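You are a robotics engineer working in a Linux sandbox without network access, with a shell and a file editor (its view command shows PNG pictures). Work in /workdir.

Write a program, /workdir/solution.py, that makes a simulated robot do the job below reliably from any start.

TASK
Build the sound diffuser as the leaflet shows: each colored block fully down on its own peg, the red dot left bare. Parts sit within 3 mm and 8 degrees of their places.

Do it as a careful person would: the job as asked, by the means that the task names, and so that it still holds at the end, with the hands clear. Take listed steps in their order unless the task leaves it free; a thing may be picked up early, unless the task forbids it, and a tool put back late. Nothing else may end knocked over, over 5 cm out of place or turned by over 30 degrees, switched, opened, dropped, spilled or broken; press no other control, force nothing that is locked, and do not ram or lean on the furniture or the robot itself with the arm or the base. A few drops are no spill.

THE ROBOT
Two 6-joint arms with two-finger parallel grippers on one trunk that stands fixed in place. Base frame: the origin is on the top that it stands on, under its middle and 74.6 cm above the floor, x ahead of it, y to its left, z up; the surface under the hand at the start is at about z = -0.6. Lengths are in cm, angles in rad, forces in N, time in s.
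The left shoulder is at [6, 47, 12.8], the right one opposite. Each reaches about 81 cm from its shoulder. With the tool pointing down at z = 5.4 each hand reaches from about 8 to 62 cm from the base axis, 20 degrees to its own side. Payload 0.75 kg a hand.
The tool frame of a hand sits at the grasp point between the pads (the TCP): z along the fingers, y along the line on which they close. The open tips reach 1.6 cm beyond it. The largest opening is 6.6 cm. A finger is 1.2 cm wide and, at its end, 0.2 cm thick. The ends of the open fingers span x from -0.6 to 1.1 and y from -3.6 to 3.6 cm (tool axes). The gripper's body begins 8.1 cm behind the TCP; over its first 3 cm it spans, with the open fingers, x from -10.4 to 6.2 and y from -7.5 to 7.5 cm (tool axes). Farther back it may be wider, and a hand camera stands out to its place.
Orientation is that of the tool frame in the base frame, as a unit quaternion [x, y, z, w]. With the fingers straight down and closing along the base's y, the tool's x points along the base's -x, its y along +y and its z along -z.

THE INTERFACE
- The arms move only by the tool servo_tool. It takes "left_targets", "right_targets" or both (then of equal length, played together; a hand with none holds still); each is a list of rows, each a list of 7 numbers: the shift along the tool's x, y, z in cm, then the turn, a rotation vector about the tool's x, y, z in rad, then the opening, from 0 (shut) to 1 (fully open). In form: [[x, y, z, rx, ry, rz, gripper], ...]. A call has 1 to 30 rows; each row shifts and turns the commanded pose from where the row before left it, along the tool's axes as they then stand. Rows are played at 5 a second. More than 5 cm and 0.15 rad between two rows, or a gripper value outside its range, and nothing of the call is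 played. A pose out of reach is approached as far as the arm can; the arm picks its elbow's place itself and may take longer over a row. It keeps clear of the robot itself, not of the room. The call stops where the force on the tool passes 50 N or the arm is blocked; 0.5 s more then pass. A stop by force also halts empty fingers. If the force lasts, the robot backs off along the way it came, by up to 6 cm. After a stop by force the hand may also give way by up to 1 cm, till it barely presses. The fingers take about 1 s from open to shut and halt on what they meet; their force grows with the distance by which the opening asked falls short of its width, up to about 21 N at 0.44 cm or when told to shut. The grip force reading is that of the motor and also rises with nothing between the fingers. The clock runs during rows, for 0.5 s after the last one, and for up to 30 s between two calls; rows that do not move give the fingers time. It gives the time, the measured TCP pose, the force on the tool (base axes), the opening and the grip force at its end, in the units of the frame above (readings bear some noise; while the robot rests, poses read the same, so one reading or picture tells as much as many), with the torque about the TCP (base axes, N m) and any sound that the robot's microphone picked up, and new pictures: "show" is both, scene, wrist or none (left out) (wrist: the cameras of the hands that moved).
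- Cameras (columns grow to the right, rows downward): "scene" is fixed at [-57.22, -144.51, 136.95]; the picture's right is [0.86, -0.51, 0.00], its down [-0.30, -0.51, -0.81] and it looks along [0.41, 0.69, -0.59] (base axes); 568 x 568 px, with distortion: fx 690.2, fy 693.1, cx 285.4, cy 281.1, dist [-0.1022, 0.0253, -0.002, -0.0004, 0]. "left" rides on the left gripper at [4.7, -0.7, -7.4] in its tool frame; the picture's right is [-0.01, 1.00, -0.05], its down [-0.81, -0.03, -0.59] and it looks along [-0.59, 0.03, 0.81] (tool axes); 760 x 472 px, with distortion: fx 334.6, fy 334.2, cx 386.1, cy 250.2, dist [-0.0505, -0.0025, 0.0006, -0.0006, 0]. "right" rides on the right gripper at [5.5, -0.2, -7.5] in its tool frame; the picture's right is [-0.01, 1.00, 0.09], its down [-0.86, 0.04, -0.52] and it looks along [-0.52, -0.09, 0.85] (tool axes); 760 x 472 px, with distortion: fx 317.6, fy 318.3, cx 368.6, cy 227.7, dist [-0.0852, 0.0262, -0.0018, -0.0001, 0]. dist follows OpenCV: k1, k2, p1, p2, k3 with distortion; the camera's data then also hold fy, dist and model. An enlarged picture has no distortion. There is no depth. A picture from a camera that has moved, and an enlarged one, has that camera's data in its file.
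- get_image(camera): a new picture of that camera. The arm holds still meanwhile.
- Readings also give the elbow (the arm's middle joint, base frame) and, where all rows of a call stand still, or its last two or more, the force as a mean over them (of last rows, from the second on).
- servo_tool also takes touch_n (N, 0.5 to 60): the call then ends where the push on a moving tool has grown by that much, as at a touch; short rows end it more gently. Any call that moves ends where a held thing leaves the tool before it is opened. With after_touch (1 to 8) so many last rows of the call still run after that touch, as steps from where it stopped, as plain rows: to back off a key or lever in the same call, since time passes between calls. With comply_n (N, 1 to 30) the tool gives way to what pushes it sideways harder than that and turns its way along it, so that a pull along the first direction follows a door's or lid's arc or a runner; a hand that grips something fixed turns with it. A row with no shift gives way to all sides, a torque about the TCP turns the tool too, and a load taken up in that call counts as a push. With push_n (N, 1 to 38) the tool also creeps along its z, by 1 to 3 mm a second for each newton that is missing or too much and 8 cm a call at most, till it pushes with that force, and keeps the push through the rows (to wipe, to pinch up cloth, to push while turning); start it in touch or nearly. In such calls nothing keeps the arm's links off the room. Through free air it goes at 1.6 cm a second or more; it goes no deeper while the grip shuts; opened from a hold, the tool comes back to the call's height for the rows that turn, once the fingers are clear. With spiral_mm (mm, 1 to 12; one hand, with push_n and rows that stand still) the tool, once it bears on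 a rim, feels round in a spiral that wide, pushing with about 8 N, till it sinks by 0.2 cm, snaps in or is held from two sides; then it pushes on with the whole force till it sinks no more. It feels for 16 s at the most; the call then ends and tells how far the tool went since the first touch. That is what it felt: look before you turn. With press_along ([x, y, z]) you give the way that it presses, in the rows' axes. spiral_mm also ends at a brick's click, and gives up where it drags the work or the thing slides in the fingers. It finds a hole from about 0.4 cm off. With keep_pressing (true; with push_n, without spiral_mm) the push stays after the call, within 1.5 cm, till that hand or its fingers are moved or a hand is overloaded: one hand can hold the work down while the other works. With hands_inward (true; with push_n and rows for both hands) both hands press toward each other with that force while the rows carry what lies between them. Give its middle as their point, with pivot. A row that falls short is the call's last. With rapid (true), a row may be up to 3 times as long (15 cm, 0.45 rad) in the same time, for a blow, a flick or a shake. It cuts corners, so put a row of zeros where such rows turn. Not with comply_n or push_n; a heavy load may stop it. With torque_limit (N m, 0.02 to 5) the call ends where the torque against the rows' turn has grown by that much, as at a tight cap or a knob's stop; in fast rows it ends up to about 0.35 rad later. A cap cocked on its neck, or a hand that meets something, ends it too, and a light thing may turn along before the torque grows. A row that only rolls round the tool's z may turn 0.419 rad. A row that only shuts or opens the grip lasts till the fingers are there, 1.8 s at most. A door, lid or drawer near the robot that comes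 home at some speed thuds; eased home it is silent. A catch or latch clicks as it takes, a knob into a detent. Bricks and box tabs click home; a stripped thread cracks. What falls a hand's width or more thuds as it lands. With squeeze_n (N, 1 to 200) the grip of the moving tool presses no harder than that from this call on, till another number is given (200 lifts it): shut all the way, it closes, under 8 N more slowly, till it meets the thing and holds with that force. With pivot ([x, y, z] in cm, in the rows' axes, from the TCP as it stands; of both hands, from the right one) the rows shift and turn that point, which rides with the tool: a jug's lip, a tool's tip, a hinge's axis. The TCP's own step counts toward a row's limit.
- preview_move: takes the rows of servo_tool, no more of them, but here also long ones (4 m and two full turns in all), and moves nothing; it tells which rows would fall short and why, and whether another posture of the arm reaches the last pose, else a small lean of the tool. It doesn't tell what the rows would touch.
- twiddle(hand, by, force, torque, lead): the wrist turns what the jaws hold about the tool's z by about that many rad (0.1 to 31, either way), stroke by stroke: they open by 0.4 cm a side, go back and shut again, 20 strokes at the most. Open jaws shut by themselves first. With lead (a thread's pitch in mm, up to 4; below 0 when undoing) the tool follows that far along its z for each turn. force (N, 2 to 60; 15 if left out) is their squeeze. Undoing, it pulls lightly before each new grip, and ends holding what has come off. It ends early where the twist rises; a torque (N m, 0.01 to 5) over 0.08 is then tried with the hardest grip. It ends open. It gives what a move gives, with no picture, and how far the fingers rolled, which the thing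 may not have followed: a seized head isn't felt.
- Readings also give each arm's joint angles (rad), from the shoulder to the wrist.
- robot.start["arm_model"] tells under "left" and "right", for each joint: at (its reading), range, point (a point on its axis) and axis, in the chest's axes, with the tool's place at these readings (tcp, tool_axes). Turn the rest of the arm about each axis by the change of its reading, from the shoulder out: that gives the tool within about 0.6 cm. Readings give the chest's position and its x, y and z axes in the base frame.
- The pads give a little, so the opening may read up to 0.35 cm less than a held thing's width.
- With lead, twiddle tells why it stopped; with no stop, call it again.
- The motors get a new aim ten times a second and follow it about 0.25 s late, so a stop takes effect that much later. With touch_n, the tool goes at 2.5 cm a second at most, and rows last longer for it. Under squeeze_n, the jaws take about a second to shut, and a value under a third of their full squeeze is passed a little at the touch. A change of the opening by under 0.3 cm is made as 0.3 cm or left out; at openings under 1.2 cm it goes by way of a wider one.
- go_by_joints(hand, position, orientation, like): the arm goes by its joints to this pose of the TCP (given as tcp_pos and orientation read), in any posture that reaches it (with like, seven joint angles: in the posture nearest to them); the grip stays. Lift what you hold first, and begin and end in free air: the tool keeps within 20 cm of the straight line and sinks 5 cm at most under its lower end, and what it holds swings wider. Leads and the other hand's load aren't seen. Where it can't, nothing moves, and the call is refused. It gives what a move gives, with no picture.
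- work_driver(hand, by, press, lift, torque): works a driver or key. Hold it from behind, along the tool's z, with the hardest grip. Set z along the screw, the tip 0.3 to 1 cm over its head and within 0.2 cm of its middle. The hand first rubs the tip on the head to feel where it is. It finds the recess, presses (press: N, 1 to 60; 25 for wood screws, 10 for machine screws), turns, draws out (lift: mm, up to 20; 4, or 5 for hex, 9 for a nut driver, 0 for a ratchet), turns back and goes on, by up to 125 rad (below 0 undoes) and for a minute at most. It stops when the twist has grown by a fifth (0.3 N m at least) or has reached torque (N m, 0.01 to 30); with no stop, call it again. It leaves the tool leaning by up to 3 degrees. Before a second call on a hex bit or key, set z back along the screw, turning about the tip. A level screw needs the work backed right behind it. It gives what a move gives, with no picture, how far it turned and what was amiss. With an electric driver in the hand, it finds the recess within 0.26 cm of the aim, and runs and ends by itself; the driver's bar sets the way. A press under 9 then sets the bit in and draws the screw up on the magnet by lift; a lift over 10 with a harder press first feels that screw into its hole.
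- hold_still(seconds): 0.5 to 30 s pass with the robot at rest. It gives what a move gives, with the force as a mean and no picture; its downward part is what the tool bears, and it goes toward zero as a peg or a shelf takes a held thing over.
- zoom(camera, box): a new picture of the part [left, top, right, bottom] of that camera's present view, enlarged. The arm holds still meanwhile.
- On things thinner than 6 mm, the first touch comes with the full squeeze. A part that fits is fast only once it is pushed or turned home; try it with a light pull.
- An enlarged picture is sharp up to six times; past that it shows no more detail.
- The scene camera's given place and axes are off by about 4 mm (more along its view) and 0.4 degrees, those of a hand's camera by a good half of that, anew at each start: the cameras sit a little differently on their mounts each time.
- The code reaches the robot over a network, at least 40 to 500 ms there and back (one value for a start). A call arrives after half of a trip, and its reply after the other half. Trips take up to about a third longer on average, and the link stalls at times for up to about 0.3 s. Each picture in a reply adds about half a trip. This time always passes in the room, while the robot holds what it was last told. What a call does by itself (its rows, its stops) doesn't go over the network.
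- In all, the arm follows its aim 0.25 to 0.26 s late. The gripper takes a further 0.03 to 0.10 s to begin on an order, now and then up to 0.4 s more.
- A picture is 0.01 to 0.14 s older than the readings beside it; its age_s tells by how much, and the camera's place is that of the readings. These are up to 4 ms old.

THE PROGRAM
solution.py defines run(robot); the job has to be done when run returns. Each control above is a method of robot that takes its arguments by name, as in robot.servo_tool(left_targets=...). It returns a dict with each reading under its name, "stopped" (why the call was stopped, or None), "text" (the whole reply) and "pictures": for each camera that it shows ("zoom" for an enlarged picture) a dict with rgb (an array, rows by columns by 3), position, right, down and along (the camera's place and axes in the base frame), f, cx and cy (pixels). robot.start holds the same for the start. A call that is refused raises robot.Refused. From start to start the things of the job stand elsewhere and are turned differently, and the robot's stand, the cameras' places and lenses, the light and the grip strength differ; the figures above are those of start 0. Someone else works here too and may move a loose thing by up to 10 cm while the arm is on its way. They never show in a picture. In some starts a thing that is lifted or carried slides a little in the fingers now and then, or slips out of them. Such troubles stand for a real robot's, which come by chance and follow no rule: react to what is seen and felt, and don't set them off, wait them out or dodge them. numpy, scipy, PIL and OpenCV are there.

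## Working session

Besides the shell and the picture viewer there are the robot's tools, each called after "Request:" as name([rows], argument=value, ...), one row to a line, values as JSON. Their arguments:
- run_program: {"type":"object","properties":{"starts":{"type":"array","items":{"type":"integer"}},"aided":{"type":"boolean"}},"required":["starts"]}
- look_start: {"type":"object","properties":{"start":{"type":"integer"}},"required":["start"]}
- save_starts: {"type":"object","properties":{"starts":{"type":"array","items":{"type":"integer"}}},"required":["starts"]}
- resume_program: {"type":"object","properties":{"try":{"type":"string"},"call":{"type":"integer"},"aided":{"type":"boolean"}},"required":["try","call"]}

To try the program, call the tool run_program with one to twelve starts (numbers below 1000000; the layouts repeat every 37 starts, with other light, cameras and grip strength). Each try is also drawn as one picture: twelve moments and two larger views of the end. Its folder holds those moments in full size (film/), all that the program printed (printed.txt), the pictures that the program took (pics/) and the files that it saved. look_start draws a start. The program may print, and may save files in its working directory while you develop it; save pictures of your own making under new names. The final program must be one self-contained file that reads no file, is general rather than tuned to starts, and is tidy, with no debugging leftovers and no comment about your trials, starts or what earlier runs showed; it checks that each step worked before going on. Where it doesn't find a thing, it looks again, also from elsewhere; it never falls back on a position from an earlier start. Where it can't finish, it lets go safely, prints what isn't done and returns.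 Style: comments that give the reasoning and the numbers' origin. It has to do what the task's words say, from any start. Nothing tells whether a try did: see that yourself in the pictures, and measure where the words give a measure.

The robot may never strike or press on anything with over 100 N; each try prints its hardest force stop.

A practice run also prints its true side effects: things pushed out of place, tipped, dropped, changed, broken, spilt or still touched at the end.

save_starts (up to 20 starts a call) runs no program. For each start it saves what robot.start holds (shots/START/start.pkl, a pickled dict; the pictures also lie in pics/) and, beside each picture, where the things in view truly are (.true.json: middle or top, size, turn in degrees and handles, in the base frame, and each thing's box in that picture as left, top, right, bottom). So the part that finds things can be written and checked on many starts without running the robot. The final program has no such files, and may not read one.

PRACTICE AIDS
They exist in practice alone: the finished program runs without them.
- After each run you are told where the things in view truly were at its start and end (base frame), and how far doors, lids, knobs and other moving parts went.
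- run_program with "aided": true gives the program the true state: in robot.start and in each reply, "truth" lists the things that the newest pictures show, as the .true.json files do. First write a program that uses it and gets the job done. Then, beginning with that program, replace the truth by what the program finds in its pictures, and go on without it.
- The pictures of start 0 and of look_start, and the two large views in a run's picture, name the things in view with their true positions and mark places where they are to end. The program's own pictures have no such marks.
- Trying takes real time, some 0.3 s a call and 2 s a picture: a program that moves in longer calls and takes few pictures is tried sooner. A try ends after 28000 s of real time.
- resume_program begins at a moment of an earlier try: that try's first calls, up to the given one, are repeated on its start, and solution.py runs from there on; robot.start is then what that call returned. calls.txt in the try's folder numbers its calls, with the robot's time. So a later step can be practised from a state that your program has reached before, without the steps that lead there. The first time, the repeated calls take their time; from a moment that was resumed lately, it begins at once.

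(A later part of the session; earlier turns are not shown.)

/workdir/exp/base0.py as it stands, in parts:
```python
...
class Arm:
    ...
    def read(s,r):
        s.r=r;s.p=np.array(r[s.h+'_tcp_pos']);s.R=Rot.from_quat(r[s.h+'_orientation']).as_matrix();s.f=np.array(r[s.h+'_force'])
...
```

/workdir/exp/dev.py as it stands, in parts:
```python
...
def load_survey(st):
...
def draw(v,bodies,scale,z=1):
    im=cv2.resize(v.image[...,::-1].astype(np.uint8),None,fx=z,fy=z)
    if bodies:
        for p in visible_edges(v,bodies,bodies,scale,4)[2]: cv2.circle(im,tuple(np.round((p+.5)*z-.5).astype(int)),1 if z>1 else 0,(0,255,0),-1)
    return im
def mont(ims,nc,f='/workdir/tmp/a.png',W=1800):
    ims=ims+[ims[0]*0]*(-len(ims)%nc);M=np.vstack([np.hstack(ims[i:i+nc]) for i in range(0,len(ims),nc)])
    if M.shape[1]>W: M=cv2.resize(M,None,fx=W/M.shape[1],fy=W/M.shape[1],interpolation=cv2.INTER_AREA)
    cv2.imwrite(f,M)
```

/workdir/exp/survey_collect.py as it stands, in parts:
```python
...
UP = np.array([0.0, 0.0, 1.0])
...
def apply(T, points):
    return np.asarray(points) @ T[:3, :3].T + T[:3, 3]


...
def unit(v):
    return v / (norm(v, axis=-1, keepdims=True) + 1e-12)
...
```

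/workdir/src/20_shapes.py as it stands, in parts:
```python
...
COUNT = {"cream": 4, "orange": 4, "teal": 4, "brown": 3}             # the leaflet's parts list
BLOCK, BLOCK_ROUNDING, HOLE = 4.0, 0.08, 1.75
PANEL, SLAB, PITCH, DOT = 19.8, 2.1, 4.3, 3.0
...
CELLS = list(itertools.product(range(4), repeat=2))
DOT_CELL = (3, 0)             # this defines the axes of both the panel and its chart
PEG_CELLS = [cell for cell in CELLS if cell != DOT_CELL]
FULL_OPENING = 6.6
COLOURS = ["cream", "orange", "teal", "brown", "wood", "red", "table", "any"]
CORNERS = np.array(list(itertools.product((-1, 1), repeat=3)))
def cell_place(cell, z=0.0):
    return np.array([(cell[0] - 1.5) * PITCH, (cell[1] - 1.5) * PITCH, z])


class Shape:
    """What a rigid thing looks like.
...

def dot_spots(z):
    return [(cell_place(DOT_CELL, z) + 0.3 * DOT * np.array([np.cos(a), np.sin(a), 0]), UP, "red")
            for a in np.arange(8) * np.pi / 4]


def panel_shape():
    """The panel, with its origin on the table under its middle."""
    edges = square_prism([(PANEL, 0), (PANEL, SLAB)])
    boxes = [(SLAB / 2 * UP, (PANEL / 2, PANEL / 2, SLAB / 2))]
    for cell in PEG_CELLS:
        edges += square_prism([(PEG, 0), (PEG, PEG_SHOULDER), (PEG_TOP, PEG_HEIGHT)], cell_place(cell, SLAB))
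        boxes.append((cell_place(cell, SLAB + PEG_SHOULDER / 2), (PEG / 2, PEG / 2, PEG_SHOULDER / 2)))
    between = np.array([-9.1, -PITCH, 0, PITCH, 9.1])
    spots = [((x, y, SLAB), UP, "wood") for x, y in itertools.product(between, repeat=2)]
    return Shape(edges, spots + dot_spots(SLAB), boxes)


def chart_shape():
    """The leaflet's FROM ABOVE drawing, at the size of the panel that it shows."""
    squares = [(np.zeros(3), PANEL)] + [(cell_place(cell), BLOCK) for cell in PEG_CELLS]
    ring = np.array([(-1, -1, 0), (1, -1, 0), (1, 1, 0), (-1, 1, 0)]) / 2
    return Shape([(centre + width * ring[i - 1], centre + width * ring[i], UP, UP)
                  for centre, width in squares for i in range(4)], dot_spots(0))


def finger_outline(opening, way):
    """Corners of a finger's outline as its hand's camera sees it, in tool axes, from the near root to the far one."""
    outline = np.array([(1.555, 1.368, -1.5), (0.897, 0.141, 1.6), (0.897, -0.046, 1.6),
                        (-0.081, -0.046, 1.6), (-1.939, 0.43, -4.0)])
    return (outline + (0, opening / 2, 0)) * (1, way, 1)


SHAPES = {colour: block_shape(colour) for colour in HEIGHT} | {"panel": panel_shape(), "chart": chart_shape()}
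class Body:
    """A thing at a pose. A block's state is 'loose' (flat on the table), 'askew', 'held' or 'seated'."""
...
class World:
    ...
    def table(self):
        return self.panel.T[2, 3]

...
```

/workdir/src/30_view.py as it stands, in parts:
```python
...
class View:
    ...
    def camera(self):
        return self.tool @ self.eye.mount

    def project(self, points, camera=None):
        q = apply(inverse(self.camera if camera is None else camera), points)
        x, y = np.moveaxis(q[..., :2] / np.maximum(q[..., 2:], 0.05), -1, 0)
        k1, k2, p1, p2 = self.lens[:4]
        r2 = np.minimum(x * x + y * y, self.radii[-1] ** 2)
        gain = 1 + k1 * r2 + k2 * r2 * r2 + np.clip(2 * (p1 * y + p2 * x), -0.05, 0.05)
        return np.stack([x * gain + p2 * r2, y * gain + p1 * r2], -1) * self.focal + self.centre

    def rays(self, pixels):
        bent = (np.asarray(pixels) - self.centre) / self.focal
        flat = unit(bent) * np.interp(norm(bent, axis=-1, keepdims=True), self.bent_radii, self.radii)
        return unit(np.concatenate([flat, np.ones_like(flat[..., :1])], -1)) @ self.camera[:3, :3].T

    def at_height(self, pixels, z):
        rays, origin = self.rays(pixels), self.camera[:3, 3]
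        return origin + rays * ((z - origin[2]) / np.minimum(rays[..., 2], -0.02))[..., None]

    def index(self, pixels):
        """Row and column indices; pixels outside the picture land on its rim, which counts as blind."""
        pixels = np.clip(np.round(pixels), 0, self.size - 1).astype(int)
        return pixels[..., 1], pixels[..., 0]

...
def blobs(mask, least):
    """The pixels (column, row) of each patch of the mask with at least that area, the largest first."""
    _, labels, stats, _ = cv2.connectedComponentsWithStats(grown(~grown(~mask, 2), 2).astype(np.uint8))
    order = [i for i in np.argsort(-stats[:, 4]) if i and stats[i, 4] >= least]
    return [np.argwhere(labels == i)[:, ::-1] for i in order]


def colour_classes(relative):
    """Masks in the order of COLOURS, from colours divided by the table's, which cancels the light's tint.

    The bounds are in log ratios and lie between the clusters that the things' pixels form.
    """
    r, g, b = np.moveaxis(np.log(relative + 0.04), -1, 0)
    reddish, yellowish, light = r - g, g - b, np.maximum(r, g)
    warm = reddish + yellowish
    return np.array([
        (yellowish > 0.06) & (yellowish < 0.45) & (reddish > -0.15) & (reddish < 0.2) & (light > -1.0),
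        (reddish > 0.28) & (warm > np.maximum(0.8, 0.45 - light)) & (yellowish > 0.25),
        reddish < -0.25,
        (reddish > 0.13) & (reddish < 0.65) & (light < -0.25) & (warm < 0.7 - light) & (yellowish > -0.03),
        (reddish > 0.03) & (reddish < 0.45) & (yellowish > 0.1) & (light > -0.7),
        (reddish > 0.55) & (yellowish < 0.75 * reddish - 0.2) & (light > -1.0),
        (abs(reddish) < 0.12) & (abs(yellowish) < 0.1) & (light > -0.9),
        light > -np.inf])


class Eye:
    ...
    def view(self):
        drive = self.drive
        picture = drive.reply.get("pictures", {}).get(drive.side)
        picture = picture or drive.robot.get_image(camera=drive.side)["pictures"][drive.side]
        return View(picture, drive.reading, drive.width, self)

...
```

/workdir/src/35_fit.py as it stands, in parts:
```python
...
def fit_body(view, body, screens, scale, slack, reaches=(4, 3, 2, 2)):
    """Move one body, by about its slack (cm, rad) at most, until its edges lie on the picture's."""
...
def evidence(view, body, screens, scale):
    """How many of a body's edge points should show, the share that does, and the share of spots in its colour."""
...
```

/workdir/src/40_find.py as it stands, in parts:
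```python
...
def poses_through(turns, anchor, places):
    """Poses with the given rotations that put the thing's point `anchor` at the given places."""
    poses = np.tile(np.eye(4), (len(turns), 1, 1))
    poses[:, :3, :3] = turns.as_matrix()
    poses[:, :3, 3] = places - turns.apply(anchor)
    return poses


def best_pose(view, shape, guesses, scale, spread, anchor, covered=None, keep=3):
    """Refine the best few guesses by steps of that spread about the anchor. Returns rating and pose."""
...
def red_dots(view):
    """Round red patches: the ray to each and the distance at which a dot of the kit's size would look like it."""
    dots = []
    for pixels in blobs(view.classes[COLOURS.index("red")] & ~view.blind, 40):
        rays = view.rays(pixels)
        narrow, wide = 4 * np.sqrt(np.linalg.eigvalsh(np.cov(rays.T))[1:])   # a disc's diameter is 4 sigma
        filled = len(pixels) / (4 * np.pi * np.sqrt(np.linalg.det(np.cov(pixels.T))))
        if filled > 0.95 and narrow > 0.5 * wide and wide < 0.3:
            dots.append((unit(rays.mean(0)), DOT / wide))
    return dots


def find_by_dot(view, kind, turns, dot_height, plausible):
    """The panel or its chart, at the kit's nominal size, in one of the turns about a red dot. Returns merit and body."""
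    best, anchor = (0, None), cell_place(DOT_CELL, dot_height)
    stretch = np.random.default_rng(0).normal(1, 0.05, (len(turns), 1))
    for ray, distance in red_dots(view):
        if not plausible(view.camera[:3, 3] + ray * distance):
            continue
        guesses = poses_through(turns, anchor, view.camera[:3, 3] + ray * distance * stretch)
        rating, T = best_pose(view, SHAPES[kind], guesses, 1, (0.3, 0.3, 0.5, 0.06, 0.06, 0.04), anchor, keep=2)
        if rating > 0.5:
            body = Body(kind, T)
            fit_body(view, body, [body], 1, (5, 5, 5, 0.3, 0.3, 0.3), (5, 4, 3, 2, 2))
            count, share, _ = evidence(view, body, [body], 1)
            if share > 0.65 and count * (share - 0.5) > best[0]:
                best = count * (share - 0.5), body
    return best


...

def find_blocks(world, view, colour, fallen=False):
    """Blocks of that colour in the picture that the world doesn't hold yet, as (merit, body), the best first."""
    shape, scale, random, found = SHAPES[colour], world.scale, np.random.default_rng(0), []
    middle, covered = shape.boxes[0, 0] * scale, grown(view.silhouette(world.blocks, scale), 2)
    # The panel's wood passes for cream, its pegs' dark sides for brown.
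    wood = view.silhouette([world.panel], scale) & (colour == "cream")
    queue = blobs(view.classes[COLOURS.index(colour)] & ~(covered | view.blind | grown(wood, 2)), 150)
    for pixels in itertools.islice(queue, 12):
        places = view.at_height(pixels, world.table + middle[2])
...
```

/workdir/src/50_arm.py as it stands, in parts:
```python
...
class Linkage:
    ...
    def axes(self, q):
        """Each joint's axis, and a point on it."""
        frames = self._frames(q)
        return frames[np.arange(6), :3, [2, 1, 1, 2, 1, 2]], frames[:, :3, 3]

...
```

```bash
cd /workdir && cat src/50_arm.py exp/dev.py; cat tmp/t1.py; tail -80 exp/survey_collect.py
```

```text
# ---------------------------------------------------------------- the arms

class Linkage:
    """Closed-form kinematics of one arm, with the lengths and ranges of its arm_model.

    Joints: waist azimuth, upper arm from the vertical, elbow bend, forearm roll, wrist bend, tool roll.
    """

    def __init__(self, model, chest):
        point, at = np.array(model["point"]), model["at"]
        self.shoulder = point[1] + chest
        upper, fore = point[3] - point[1], point[5] - point[3]
        self.upper, self.fore, self.hand = norm(upper), norm(fore), norm(model["tcp"] - point[5])
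        # The upper arm is cranked, so its line is offset against the shoulder and elbow readings.
        crank = at[3] - np.arccos(unit(upper) @ unit(fore))
        self.limits = np.array(model["range"])[[0, 1, 3, 4, 5, 6]] + np.c_[[0, crank, -crank, 0, 0, 0]]
        # A straight elbow or wrist is singular; stay on the bent side of both.
        self.limits[[2, 4], 0] = 0.15

    def joints(self, T):
        """Joint angles for one tool pose or a stack of them (a straight elbow if out of reach)."""
        wrist = T[..., :3, 3] - self.hand * T[..., :3, 2] - self.shoulder
        span, a, b = norm(wrist, axis=-1), self.upper, self.fore
        waist = np.arctan2(wrist[..., 1], wrist[..., 0])
        elbow = np.arccos(np.clip((span ** 2 - a * a - b * b) / (2 * a * b), -1, 1))
        upper = np.arccos(wrist[..., 2] / span) - np.arctan2(b * np.sin(elbow), a + b * np.cos(elbow))
        forearm = Rotation.from_euler("ZY", np.stack([waist, upper + elbow], -1)).as_matrix()
        M = np.swapaxes(forearm, -1, -2) @ T[..., :3, :3]
        return np.stack([waist, upper, elbow, np.arctan2(M[..., 1, 2], M[..., 0, 2]),
                         np.arccos(np.clip(M[..., 2, 2], -1, 1)), np.arctan2(M[..., 2, 1], -M[..., 2, 0])], -1)

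    def _frames(self, q):
        steps = [pose(q[0] * UP, self.shoulder), pose((0, q[1], 0)), pose((0, q[2], 0), self.upper * UP),
                 pose(q[3] * UP, self.fore * UP), pose((0, q[4], 0)), pose(q[5] * UP, self.hand * UP)]
        return np.array(list(itertools.accumulate(steps, np.matmul)))

    def tool(self, q):
        return self._frames(q)[-1]

    def axes(self, q):
        """Each joint's axis, and a point on it."""
        frames = self._frames(q)
        return frames[np.arange(6), :3, [2, 1, 1, 2, 1, 2]], frames[:, :3, 3]

    def margin(self, T):
        """Angle by which the joint nearest to a limit stays inside it."""
        q = self.joints(T)
        return np.minimum(q - self.limits[:, 0], self.limits[:, 1] - q).min(-1)


class Drive:
    """Moves one arm along tool poses as the motors read them, making up for joint friction.

    A joint sticks until its command leads it by a dead band, so whenever a joint has to reverse,
    its command is first thrown across that band.
    """

    def __init__(self, robot, side):
        self.robot, self.side = robot, side
        self.linkage = Linkage(robot.start["arm_model"][side], robot.start["chest position"])
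        self.band = np.array([3.0, 8.0, 6.0, 1.5, 3.0, 2.0]) * 1e-3   # rad; first guess, refined in _learn
        self.heading = np.zeros(6)                                    # way each joint was last driven
        self.grip = 1.0
        self._read(robot.start)
        self.command = self.reading

    def _read(self, reply):
        self.reply = reply
        self.reading = pose(Rotation.from_quat(reply[self.side + "_orientation"]).as_matrix(),
                            reply[self.side + "_tcp_pos"])
        self.width = reply[self.side + "_grip_width"]

    def _lead(self):
        return wrap(self.linkage.joints(self.command) - self.linkage.joints(self.reading))

    def _learn(self, lead, heading):
        """A short free move that reversed a joint has measured that joint's dead band."""
        flipped = self.heading * heading < 0
        seen = np.clip((self._lead() - lead) * self.heading / 2, 0, 0.025)
        self.band[flipped] += 0.25 * (0.9 * seen - self.band)[flipped]

    def follow(self, path, opening=None, rest=1, show=False, contact=False, **options):
        """Play one pose of the path a row, then rest. Returns why the robot stopped early, or None."""
        if opening is not None:
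            self.grip = float(np.clip(opening / FULL_OPENING, 0, 1))
        lead, heading, first = self._lead(), self.heading.copy(), self.linkage.joints(self.reading)
        extreme, rows = first.copy(), []
        for T in path:
            q = self.linkage.joints(T)
            # Reversals under 0.4 mrad (0.2 mm at arm's length) are not worth a throw.
            going = (abs(q - extreme) > 4e-4) | ((q - extreme) * self.heading > 0)
            self.heading[going], extreme[going] = np.sign(q - extreme)[going], q[going]
            command = self.linkage.tool(q + lead + self.band * (self.heading - heading))
            step = difference(command, self.command)
            parts = int(max(norm(step[:3]) / 4.9, norm(step[3:]) / 0.145)) + 1   # a row's limits
            for _ in range(parts):
                rows.append([*(step.reshape(2, 3) @ self.command[:3, :3] / parts).ravel().tolist(), self.grip])
                self.command = moved(self.command, step / parts)
        rows += [[0.0] * 6 + [self.grip]] * rest
        for i in range(0, len(rows), 30):
            last = i + 30 >= len(rows)
            self._read(self.robot.servo_tool(**{self.side + "_targets": rows[i:i + 30]}, **options,
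                                             show="wrist" if show and last else "none"))
            if self.reply["stopped"] or norm(difference(self.command, self.reading)[:3]) > 2.5 and last:
                # The robot did not play all that was asked: its command now lies where the tool is.
                self.command, self.heading = self.reading, np.zeros(6)
                return self.reply["stopped"] or "the arm fell short"
        if not contact and abs(extreme - first).max() < 0.25:
            self._learn(lead, heading)
        return None


def easing(rows):
    """Fractions of the way, row by row, for a move that would take `rows` rows at its top speed."""
    n = int(np.ceil(rows)) + 2
    speed = np.minimum(np.minimum(np.arange(n) + 1.5, np.arange(n, 0, -1) - 0.4) / 2.5, 1)
    return np.cumsum(speed) / speed.sum()


def straight(A, B, speed=10.0):
    """Poses along the straight line from A to B; speed in cm/s at five rows a second."""
    step = difference(B, A)
    return [moved(A, f * step) for f in easing(max(norm(step[:3]) * 5 / speed, norm(step[3:]) / 0.12))]


def swing(linkage, A, B, speed=17.0):
    """Poses from A to B round the shoulder, with the tool's roll kept inside its joint's range."""
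    def polar(T):
        q, out = linkage.joints(T), T[:3, 3] - linkage.shoulder
        azimuth = np.arctan2(out[1], out[0])
        return np.r_[azimuth, norm(out[:2]), out[2], T[:3, 2] @ pose(azimuth * UP)[:3, :3], q[5]]

    def at(v):
        z = unit(v[3:6])
        y = unit(np.cross(z, [-1, 0, 0]))
        T = pose(v[0] * UP, linkage.shoulder) @ pose(np.c_[np.cross(y, z), y, z], (v[1], 0, v[2]))
        return T @ pose((v[6] - linkage.joints(T)[5]) * UP)

    a, b = polar(A), polar(B)
    turn = abs(b[6] - a[6]) + abs(b[0] - a[0]) / 2 + norm(b[3:6] - a[3:6])
    return [at(a + f * (b - a)) for f in easing(max(norm(B[:3, 3] - A[:3, 3]) * 5 / speed, turn / 0.12))]
import glob,pickle,json,time,sys
for f in sorted(glob.glob('/workdir/src/[0-8]*.py')): exec(compile(open(f).read(),f,'exec'))
np.set_printoptions(precision=2,suppress=True,linewidth=170)
def truth(st):
    th={}
    for c in ['scene','left','right']:
        for t in json.load(open(f'/workdir/shots/{st%37}/pics/000_{c}.true.json'))['things']: th[(t['name'],tuple(t['centre']))]=t
    th=[t for t in th.values() if 'block' in t['name'] or 'panel' in t['name']];p=[t for t in th if 'panel' in t['name']][0]
    w=World();s=w.scale=p['size'][0]/19.8;z0=np.mean([t['centre'][2]-HEIGHT[t['name'].split()[0]]*s/2 for t in th if t is not p])
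    w.panel=Body('panel',pose((0,0,np.radians(p['yaw'])),(*p['centre'][:2],z0)));w.blocks=[Body(t['name'].split()[0],pose((0,0,np.radians(t['yaw'])),(*t['centre'][:2],z0))) for t in th if t is not p]
    return w
class Fake:
    def __init__(s,start): s.start=start
def load_survey(st):
    L=pickle.load(open(f'/workdir/runs/008_start{st}/log.pkl','rb'));r=Fake(L[0]);V=[]
    for h in('left','right'):
        d=Drive(r,h);e=Eye(d,L[0]['pictures'][h]);own=[]
        for rep in L[1:]:
            if h in rep['pictures']: d._read(rep);own.append(e.view())
        e.set_up(own)
        for v in own: v.prepare()
        V+=own
    return V
def draw(v,bodies,scale,z=1):
    im=cv2.resize(v.image[...,::-1].astype(np.uint8),None,fx=z,fy=z)
    if bodies:
        for p in visible_edges(v,bodies,bodies,scale,4)[2]: cv2.circle(im,tuple(np.round((p+.5)*z-.5).astype(int)),1 if z>1 else 0,(0,255,0),-1)
    return im
def mont(ims,nc,f='/workdir/tmp/a.png',W=1800):
    ims=ims+[ims[0]*0]*(-len(ims)%nc);M=np.vstack([np.hstack(ims[i:i+nc]) for i in range(0,len(ims),nc)])
    if M.shape[1]>W: M=cv2.resize(M,None,fx=W/M.shape[1],fy=W/M.shape[1],interpolation=cv2.INTER_AREA)
    cv2.imwrite(f,M)
exec(open('exp/dev.py').read())
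MT=pickle.load(open('tmp/mounts.pkl','rb'))
for st in map(int,sys.argv[1:]):
    t=time.time();V=load_survey(st);print(st,'load',round(time.time()-t),[(difference(v.eye.mount,MT[2*st+k])[:3],v.eye.white.round()) for k,v in enumerate((V[0],V[-1]))])
    t=time.time();print(' panel',[int(find_panel(v)[0]) for v in V],round(time.time()-t))
    t=time.time();C=[find_chart(v) for v in V];print(' chart',[(i,int(c[0]),''.join('COTB'[k] for k in read_chart(v,c[1]).argmax(1))) for i,(v,c) in enumerate(zip(V,C)) if c[1]],round(time.time()-t))
            self.grip = float(np.clip(opening / FULL_OPENING, 0, 1))
        lead, heading, first = self._lead(), self.heading.copy(), self.linkage.joints(self.reading)
        extreme, rows = first.copy(), []
        for T in path:
            q = self.linkage.joints(T)
            # Reversals under 0.4 mrad (0.2 mm at arm's length) are not worth a throw.
            going = (abs(q - extreme) > 4e-4) | ((q - extreme) * self.heading > 0)
            self.heading[going], extreme[going] = np.sign(q - extreme)[going], q[going]
            command = self.linkage.tool(q + lead + self.band * (self.heading - heading))
            step = difference(command, self.command)
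            parts = int(max(norm(step[:3]) / 4.9, norm(step[3:]) / 0.145)) + 1   # a row's limits
            for _ in range(parts):
                rows.append([*(step.reshape(2, 3) @ self.command[:3, :3] / parts).ravel().tolist(), self.grip])
                self.command = moved(self.command, step / parts)
        rows += [[0.0] * 6 + [self.grip]] * rest
        for i in range(0, len(rows), 30):
            last = i + 30 >= len(rows)
            self._read(self.robot.servo_tool(**{self.side + "_targets": rows[i:i + 30]}, **options,
                                             show="wrist" if show and last else "none"))
            if self.reply["stopped"] or norm(difference(self.command, self.reading)[:3]) > 2.5 and last:
                # The robot did not play all that was asked: its command now lies where the tool is.
                self.command, self.heading = self.reading, np.zeros(6)
                return self.reply["stopped"] or "the arm fell short"
        if not contact and abs(extreme - first).max() < 0.25:
            self._learn(lead, heading)
        return None


def easing(rows):
    """Fractions of the way, row by row, for a move that would take `rows` rows at its top speed."""
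    n = int(np.ceil(rows)) + 2
    speed = np.minimum(np.minimum(np.arange(n) + 1.5, np.arange(n, 0, -1) - 0.4) / 2.5, 1)
    return np.cumsum(speed) / speed.sum()


def straight(A, B, speed=10.0):
    """Poses along the straight line from A to B; speed in cm/s at five rows a second."""
    step = difference(B, A)
    return [moved(A, f * step) for f in easing(max(norm(step[:3]) * 5 / speed, norm(step[3:]) / 0.12))]


def swing(linkage, A, B, speed=17.0):
    """Poses from A to B round the shoulder, with the tool's roll kept inside its joint's range."""
    def polar(T):
        q, out = linkage.joints(T), T[:3, 3] - linkage.shoulder
        azimuth = np.arctan2(out[1], out[0])
        return np.r_[azimuth, norm(out[:2]), out[2], T[:3, 2] @ pose(azimuth * UP)[:3, :3], q[5]]

    def at(v):
        z = unit(v[3:6])
        y = unit(np.cross(z, [-1, 0, 0]))
        T = pose(v[0] * UP, linkage.shoulder) @ pose(np.c_[np.cross(y, z), y, z], (v[1], 0, v[2]))
        return T @ pose((v[6] - linkage.joints(T)[5]) * UP)

    a, b = polar(A), polar(B)
    turn = abs(b[6] - a[6]) + abs(b[0] - a[0]) / 2 + norm(b[3:6] - a[3:6])
    return [at(a + f * (b - a)) for f in easing(max(norm(B[:3, 3] - A[:3, 3]) * 5 / speed, turn / 0.12))]
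import pickle
FULL_OPENING=6.6
np.set_printoptions(precision=2,suppress=True,linewidth=150)
def viewpoint(linkage, target):
    out=np.array([np.clip(target[0]-3,20,38),target[1],0])-linkage.shoulder*[1,1,0]
    radial=unit(out)
    for height,roll in itertools.product((38,34,30),(0,1.4,-1.4,2.6,-2.6)):
        eye=linkage.shoulder*[1,1,0]+radial*np.clip(norm(out)-3,22,42)+height*UP
        z=unit(target-eye);y=unit(np.cross(radial,z))
        T=pose(np.c_[np.cross(y,z),y,z],eye)@pose(roll*UP)@pose((0,.27,0))@shift(-5,0,7.2)
        if linkage.margin(T)>.1: return T
def run(robot):
    LOG=[robot.start];D={h:Drive(robot,h) for h in('left','right')}
    park={h:pose(np.diag([-1.,1,-1]),(30,sg*52,28)) for h,sg in(('left',1),('right',-1))}
    for h,d in D.items():
        T=d.reading.copy();T[2,3]=28;d.follow(straight(d.reading,T));d.follow(swing(d.linkage,d.reading,park[h]))
    for h,pts in(('left',[(54,38),(36,40),(14,38),(6,16),(18,22),(20,6),(32,18),(38,8),(50,20)]),('right',[(60,-16),(46,-18),(30,-20),(10,-20),(10,-4),(30,-4),(46,-4),(62,0)])):
        d=D[h]
        for x,y in pts:
            T=viewpoint(d.linkage,np.array([x,y,0]));st=d.follow(swing(d.linkage,d.reading,T),show=True);LOG.append(d.reply)
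            if st or d.linkage.margin(T)<.05: print(h,x,y,d.linkage.margin(T).round(2),difference(d.reading,T),st)
        d.follow(swing(d.linkage,d.reading,park[h]))
    pickle.dump(LOG,open('log.pkl','wb'))
```

```bash
cd /workdir && cat > tmp/t2.py <<'E'
exec(open('exp/dev.py').read())
st=int(sys.argv[1]);V=load_survey(st)
mont([draw(v,[],1) for v in V],4,W=2000)
E
python3 tmp/t2.py 4
```

```text
(no output)
```

View /workdir/tmp/a.png

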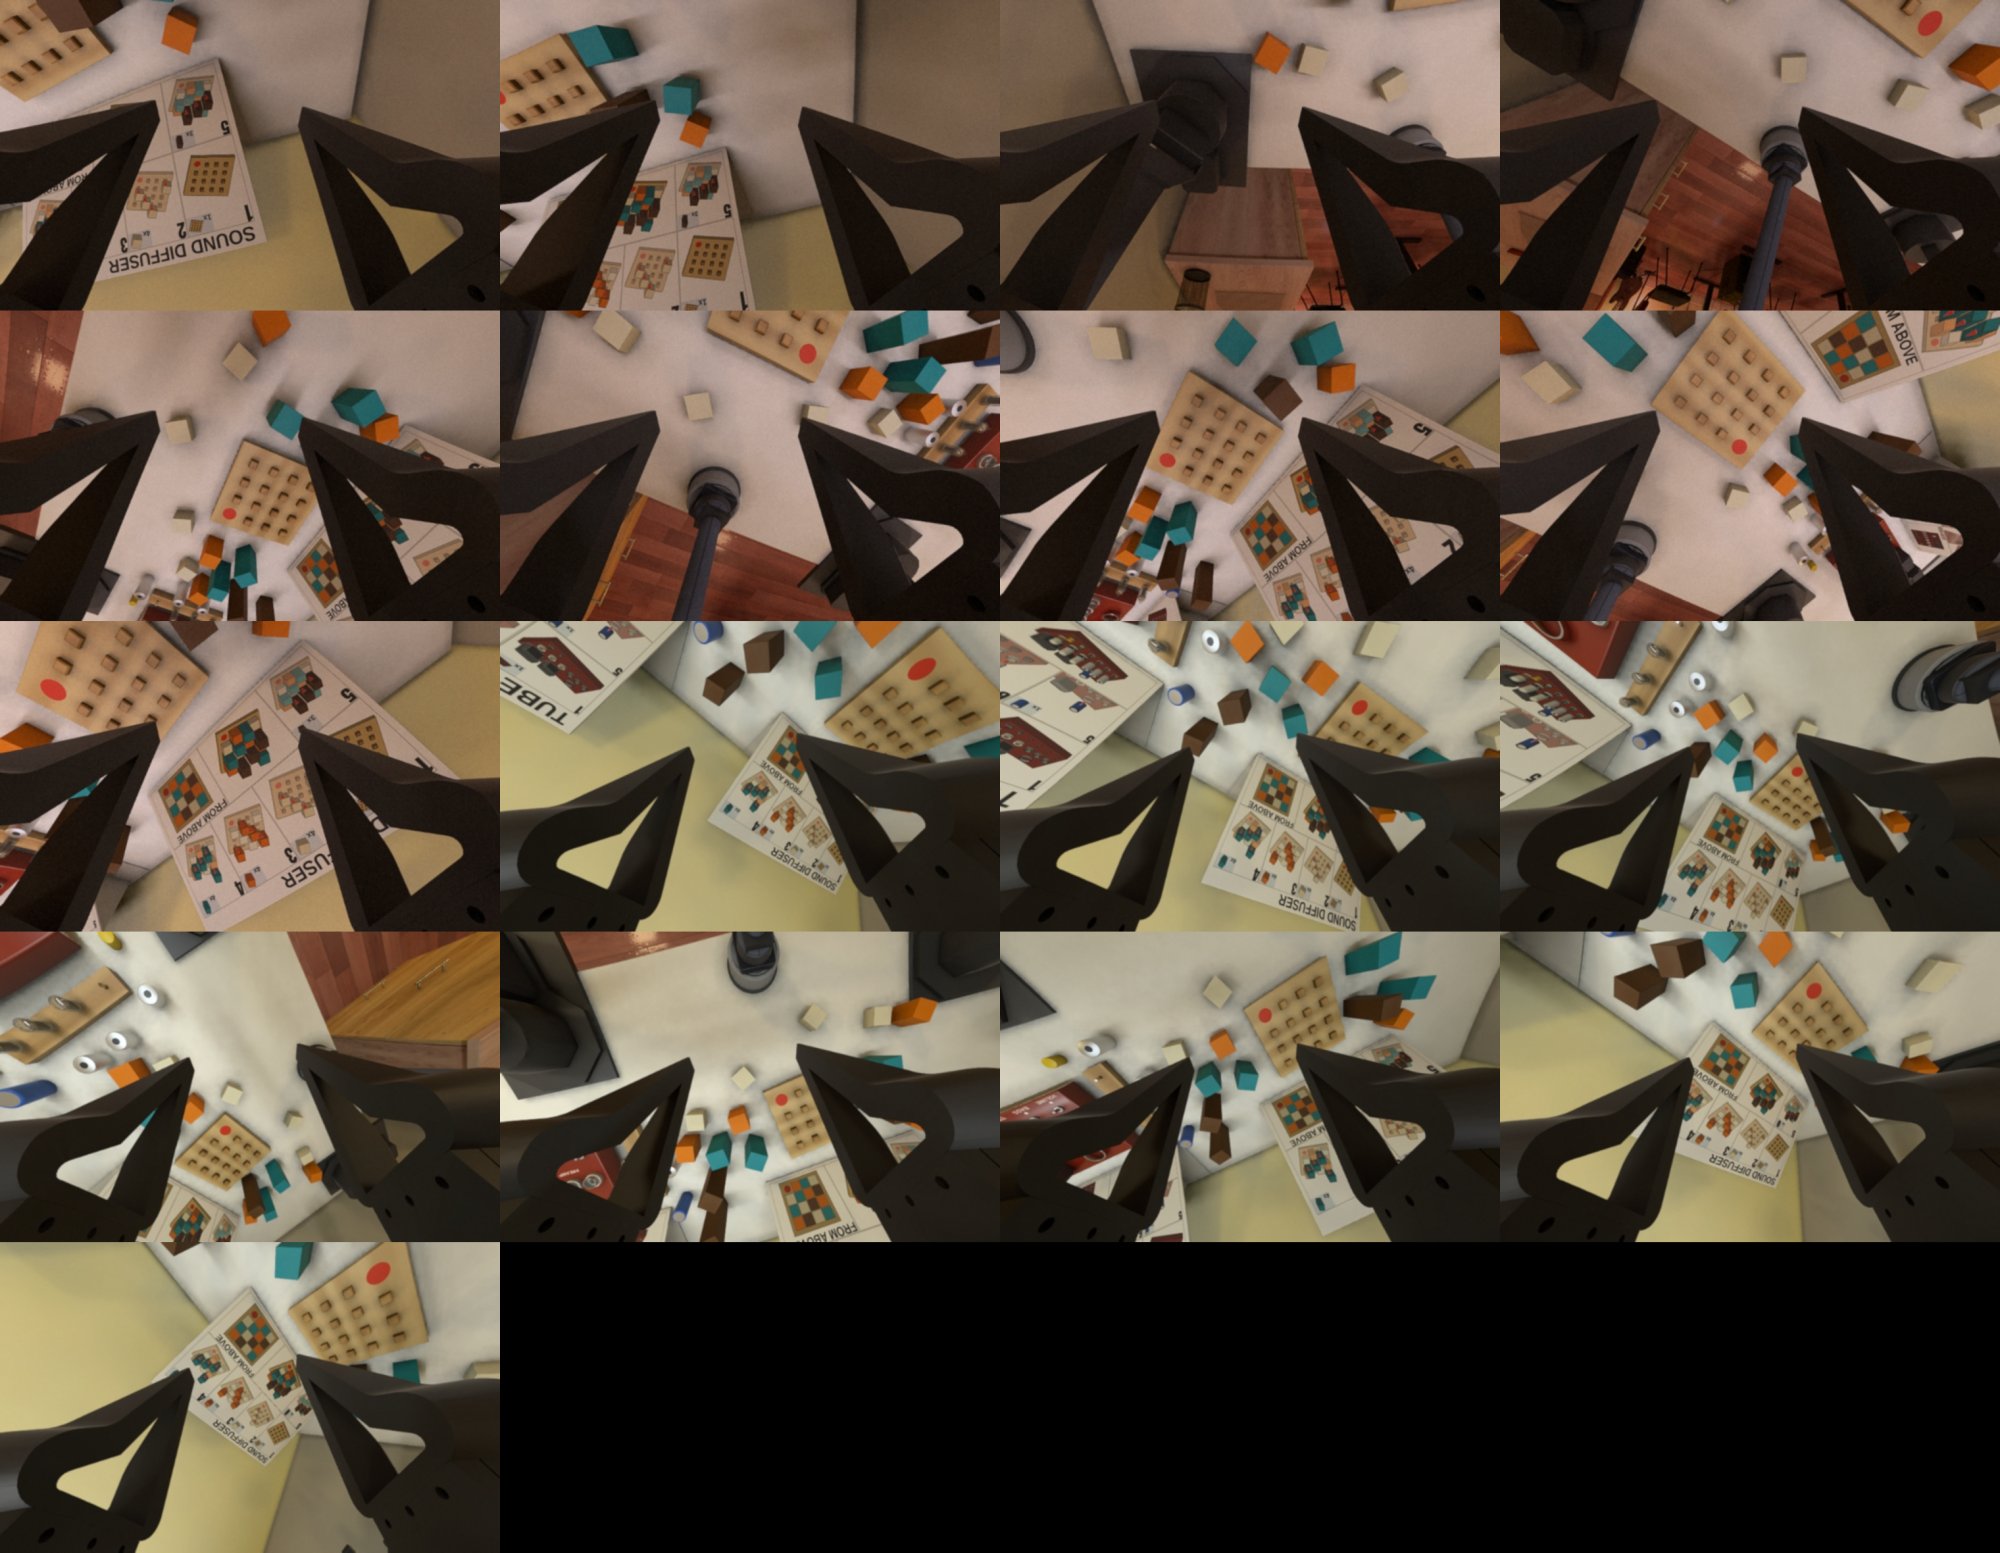

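```bash
cd /workdir && python3 - <<'E'
import re
p='src/20_shapes.py';s=open(p).read()
a=s.index('def chart_shape');b=s.index('def finger_outline')
s=s[:a]+'''def chart_shape():
    """The leaflet's FROM ABOVE drawing, at the size of the panel that it shows."""
    squares = [(np.zeros(3), PANEL)] + [(cell_place(cell), BLOCK) for cell in CELLS]
    ring = np.array([(-1, -1, 0), (1, -1, 0), (1, 1, 0), (-1, 1, 0)]) / 2
    rim = np.linspace(ring, np.roll(ring, 1, axis=0), 6).reshape(-1, 3) * PANEL
    spots = [(0.93 * point, UP, "tinted") for point in rim] + [(1.1 * point, UP, "pale") for point in rim]
    return Shape([(centre + width * ring[i - 1], centre + width * ring[i], UP, UP)
                  for centre, width in squares for i in range(4)], spots)


'''+s[b:]
a=s.index('def dot_spots');b=s.index('def panel_shape')
s=s[:a]+s[b:]
s=s.replace('''    return Shape(edges, spots + dot_spots(SLAB), boxes)''','''    spots += [(cell_place(DOT_CELL, SLAB) + 0.3 * DOT * np.array([np.cos(a), np.sin(a), 0]), UP, "red")
              for a in np.arange(8) * np.pi / 4]
    return Shape(edges, spots, boxes)''')
s=s.replace('"red", "table", "any"]','"red", "table", "pale", "tinted"]')
s=s.replace('FULL_OPENING = 6.6\n','''CHART_SCALE, LEAFLET_LEAN = 0.555, np.pi / 3                          # of the drawing; from the table
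SHEET = np.array([(-64.0, -12.2), (15.9, 45.3)])                     # its corners, from the drawing at full size
FULL_OPENING = 6.6
''')
open(p,'w').write(s)
p='src/30_view.py';s=open(p).read()
s=s.replace("        light > -np.inf])","        (abs(reddish) < 0.15) & (warm < 0.3) & (light > -1.0),\n        warm > 0.3])")
open(p,'w').write(s)
p='src/40_find.py';s=open(p).read()
a=s.index('def find_by_dot');b=s.index('def find_blocks')
s=s[:a]+'''def find_flat(view, kind, guesses, scale, anchor):
    """The panel or its chart near the best of the guessed poses, free in all six axes. Returns merit and body."""
    rating, T = best_pose(view, SHAPES[kind], guesses, scale, (0.3, 0.3, 0.5, 0.06, 0.06, 0.04), anchor, keep=2)
    body = Body(kind, T)
    if rating < 0.5:
        return 0, body
    fit_body(view, body, [body], scale, (5, 5, 5, 0.3, 0.3, 0.3), (4, 3, 2, 2))
    count, share, coloured = evidence(view, body, [body], scale)
    return count * (share - 0.5) * (share > 0.65 and coloured > 0.8), body


def find_panel(view):
    """The panel, taken to be of the nominal size, in any turn about a red dot."""
    anchor, turns = cell_place(DOT_CELL, SLAB), Rotation.from_euler("z", np.linspace(0, 2 * np.pi, 720)[:, None])
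    stretch, origin = np.random.default_rng(0).normal(1, 0.05, (len(turns), 1)), view.camera[:3, 3]
    found = [find_flat(view, "panel", poses_through(turns, anchor, origin + way * stretch), 1, anchor)
             for way in red_dots(view) if abs((origin + way)[2] - SLAB) < 9]
    return max(found, key=lambda item: item[0], default=(0, None))


def find_chart(view, table):
    """The chart, tried with each of its squares on each teal patch. The leaflet stands facing the robot."""
    random, count, guesses = np.random.default_rng(0), 40 * len(CELLS), []
    for pixels in blobs(view.classes[COLOURS.index("teal")] & ~view.blind, 40):
        turns = Rotation.from_euler("ZXZ", random.normal((-np.pi / 2, LEAFLET_LEAN, 0), (0.08, 0.03, 0.01), (count, 3)))
        squares = np.array([cell_place(cell) for cell in CELLS] * 40) * CHART_SCALE
        heights = table + (squares[:, 1] - SHEET[0, 1] * CHART_SCALE) * np.sin(LEAFLET_LEAN)
        places = view.at_height(pixels.mean(0), heights + random.normal(0, 1.5, count))
        side = np.sqrt(len(pixels)) / view.focal[0] * (places.mean(0) - view.camera[:3, 3]) @ view.camera[:3, 2]
        if 0.5 < side / (BLOCK * CHART_SCALE) < 1.6 and 40 < places[:, 0].mean() < 90:
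            guesses.append(poses_through(turns, squares, places))
    return find_flat(view, "chart", np.vstack(guesses), CHART_SCALE, np.zeros(3)) if guesses else (0, None)


def read_chart(view, chart):
    """The colour that the chart shows for each peg, or None if that doesn't agree with the parts list."""
    def shades(points):
        return view.image[view.index(view.project(apply(chart.T, np.array(points) * CHART_SCALE)))]

    # The paper round the drawing serves as white, since the leaning sheet is lit otherwise than the table.
    paper = np.median(shades([spot[0] for spot in chart.shape.spots if spot[2] == "pale"]), axis=0)
    patch = np.array([(x, y, 0) for x, y in itertools.product((-0.6, 0, 0.6), repeat=2)])
    squares = np.median(shades([cell_place(cell) + patch for cell in CELLS]), axis=1).reshape(4, 4, 3)
    # The drawing is turned till its reddest corner lies where the panel has the dot.
    turned = [np.rot90(np.log(squares / paper + 0.04), quarter) for quarter in range(4)]
    squares = max(turned, key=lambda logs: logs[DOT_CELL] @ (1, -2, 1))
    colours = ["teal" if r - g < -0.2 else "orange" if 2 * r - b > 0.7 else "cream" if g > -0.7 else "brown"
               for r, g, b in (squares[cell] for cell in PEG_CELLS)]
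    return tuple(colours) if all(colours.count(colour) == COUNT[colour] for colour in COUNT) else None


'''+s[b:]
s=s.replace("dots.append((unit(rays.mean(0)), DOT / wide))","dots.append(unit(rays.mean(0)) * DOT / wide)")
s=s.replace('"""Round red patches: the ray to each and the distance at which a dot of the kit\'s size would look like it."""','"""For each round red patch, the way from the camera to where a dot of the kit\'s size would look like it."""')
open(p,'w').write(s)
E
cat > tmp/t1.py <<'E'
exec(open('exp/dev.py').read())
for st in map(int,sys.argv[1:]):
    V=load_survey(st)
    t=time.time();C=[find_chart(v,-.4) for v in V];print(st,round(time.time()-t))
    for i,(v,c) in enumerate(zip(V,C)):
        if c[0]: print('   ',i,int(c[0]),''.join(k[0].upper() for k in read_chart(v,c[1]) or ['-']),c[1].T[:3,3].round(0),Rotation.from_matrix(c[1].T[:3,:3]).as_euler('ZXZ',degrees=True).round(0))
E
export OMP_NUM_THREADS=1 OPENBLAS_NUM_THREADS=1; (python3 tmp/t1.py 1 4 5 6 8 > tmp/o1 2>&1 &  python3 tmp/t1.py 9 17 18 21 33 > tmp/o2 2>&1; wait); cat tmp/o1 tmp/o2
```

```text
1 5
    7 60 CBOTTOBCOTCBCTO [57. -6.  5.] [-92.  58.   1.]
    9 69 CBOTTOBCOTCBCTO [59. -6.  7.] [-95.  63.  -2.]
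    10 70 CBOTTOBCOTCBCTO [60. -7.  6.] [-96.  63.  -1.]
    11 56 - [60. -8.  7.] [-96.  63.  -1.]
    14 57 - [58. -8.  6.] [-97.  62.  -0.]
    15 50 - [59. -6.  6.] [-96.  63.  -2.]
    16 55 CBOTTOBCOTCBCTO [59. -5.  7.] [-94.  63.  -4.]
4 5
    4 48 - [56. -1.  7.] [-86.  60.   2.]
    6 65 CBOTTOBCOTCBCTO [56. -1.  7.] [-86.  61.   2.]
    7 60 CBOTTOBCOTCBCTO [56. -1.  6.] [-86.  61.   1.]
    8 72 CBOTTOBCOTCBCTO [56. -1.  6.] [-86.  61.   1.]
    9 26 - [57.  0.  6.] [-84.  59.  -2.]
    10 43 CBOTTOBCOTCBCTO [57. -0.  6.] [-86.  60.  -1.]
    11 43 CBOTTOBCOTCBCTO [57. -1.  5.] [-86.  59.  -0.]
    13 68 CBOTTOBCOTCBCTO [56. -1.  5.] [-86.  59.   0.]
    14 38 CBOTTOBCOTCBCTO [56. -1.  5.] [-86.  58.  -0.]
    15 43 CBOTTOBCOTCBCTO [56. -0.  5.] [-85.  59.  -1.]
    16 46 CBOTTOBCOTCBCTO [56.  0.  5.] [-85.  59.  -2.]
5 6
    0 14 - [57. -3.  1.] [-83.  58.  -2.]
    6 45 CBOTTOBCOTCBCTO [59. -2.  1.] [-84.  60.  -2.]
    7 38 - [59. -0.  1.] [-83.  61.  -2.]
    8 47 CBOTTOBCOTCBCTO [57. -2.  1.] [-84.  60.  -2.]
    9 36 - [58.  0.  0.] [-85.  58.   3.]
    10 44 CBOTTOBCOTCBCTO [58.  1.  0.] [-84.  58.   2.]
6 6
    9 66 CBOTTOBCOTCBCTO [56. -5.  3.] [-89.  61.   0.]
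    10 60 CBOTTOBCOTCBCTO [56. -6.  2.] [-89.  61.   2.]
    11 57 CBOTTOBCOTCBCTO [57. -7.  3.] [-90.  61.   3.]
    14 70 CBOTTOBCOTCBCTO [56. -8.  2.] [-89.  59.   3.]
    15 64 CBOTTOBCOTCBCTO [56. -6.  2.] [-89.  60.   1.]
    16 69 CBOTTOBCOTCBCTO [56. -6.  3.] [-88.  61.  -0.]
8 6
    4 48 CBOTTOBCOTCBCTO [61. -9.  3.] [-94.  59.   1.]
    6 45 CBOTTOBCOTCBCTO [ 60. -10.   3.] [-94.  60.   1.]
    7 69 CBOTTOBCOTCBCTO [ 60. -10.   3.] [-95.  59.   2.]
    8 44 CBOTTOBCOTCBCTO [ 60. -11.   4.] [-95.  60.   2.]
    9 58 CBOTTOBCOTCBCTO [59. -9.  3.] [-95.  59.   1.]
    10 57 CBOTTOBCOTCBCTO [59. -8.  3.] [-94.  59.   1.]
    11 50 CBOTTOBCOTCBCTO [60. -8.  3.] [-95.  59.   1.]
    14 60 CBOTTOBCOTCBCTO [60. -8.  3.] [-93.  60.  -0.]
    15 59 CBOTTOBCOTCBCTO [60. -9.  3.] [-94.  60.   1.]
    16 66 CBOTTOBCOTCBCTO [60. -9.  3.] [-95.  60.   1.]
9 6
    7 74 CBOTTOBCOTCBCTO [49. -3.  1.] [-92.  60.  -1.]
    13 64 CBOTTOBCOTCBCTO [52. -0.  2.] [-90.  63.  -0.]
    16 50 CBOTTOBCOTCBCTO [51.  0.  3.] [-89.  63.   0.]
17 6
    6 77 CBOTTOBCOTCBCTO [55.  5.  7.] [-85.  60.   1.]
    7 71 CBOTTOBCOTCBCTO [54.  4.  6.] [-86.  59.   3.]
    8 78 CBOTTOBCOTCBCTO [56.  3.  7.] [-86.  59.   2.]
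18 5
    4 30 - [59.  1.  4.] [-84.  60.   1.]
    6 45 CBOTTOBCOTCBCTO [59.  0.  4.] [-84.  60.   2.]
    7 70 CBOTTOBCOTCBCTO [59.  1.  4.] [-84.  59.   2.]
    8 43 CBOTTOBCOTCBCTO [59.  0.  5.] [-84.  60.   2.]
    9 45 - [59.  4.  5.] [-82.  62.  -3.]
    10 58 CBOTTOBCOTCBCTO [60.  4.  5.] [-84.  62.  -2.]
    11 55 CBOTTOBCOTCBCTO [60.  4.  6.] [-84.  61.  -3.]
    12 15 - [61.  3.  5.] [-85.  61.  -2.]
    13 23 CBBCTOOBOTTOCCT [59.  2.  5.] [-88.  59.  -1.]
    14 44 - [59.  2.  5.] [-84.  61.  -3.]
    15 58 CBOTTOBCOTCBCTO [59.  4.  5.] [-84.  61.  -3.]
    16 63 CBOTTOBCOTCBCTO [59.  4.  5.] [-83.  61.  -4.]
21 5
    9 56 CBOTTOBCOTCBCTO [59. -3.  1.] [-93.  58.  -1.]
    10 57 CBOTTOBCOTCBCTO [58. -2.  2.] [-93.  59.  -1.]
    14 59 CBOTTOBCOTCBCTO [60. -3.  2.] [-93.  59.  -2.]
    15 54 CBOTTOBCOTCBCTO [59. -3.  1.] [-93.  59.  -1.]
    16 67 CBOTTOBCOTCBCTO [59. -4.  1.] [-94.  59.   0.]
33 5
    7 61 CBOTTOBCOTCBCTO [58.  4.  8.] [-94.  61.  -0.]
    9 49 CBOTTOBCOTCBCTO [58.  2.  7.] [-96.  59.  -1.]
    10 51 CBOTTOBCOTCBCTO [58.  2.  7.] [-97.  59.  -0.]
    15 52 CBOTTOBCOTCBCTO [58.  2.  6.] [-97.  58.  -1.]
    16 64 CBOTTOBCOTCBCTO [58.  2.  6.] [-97.  58.  -1.]
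```

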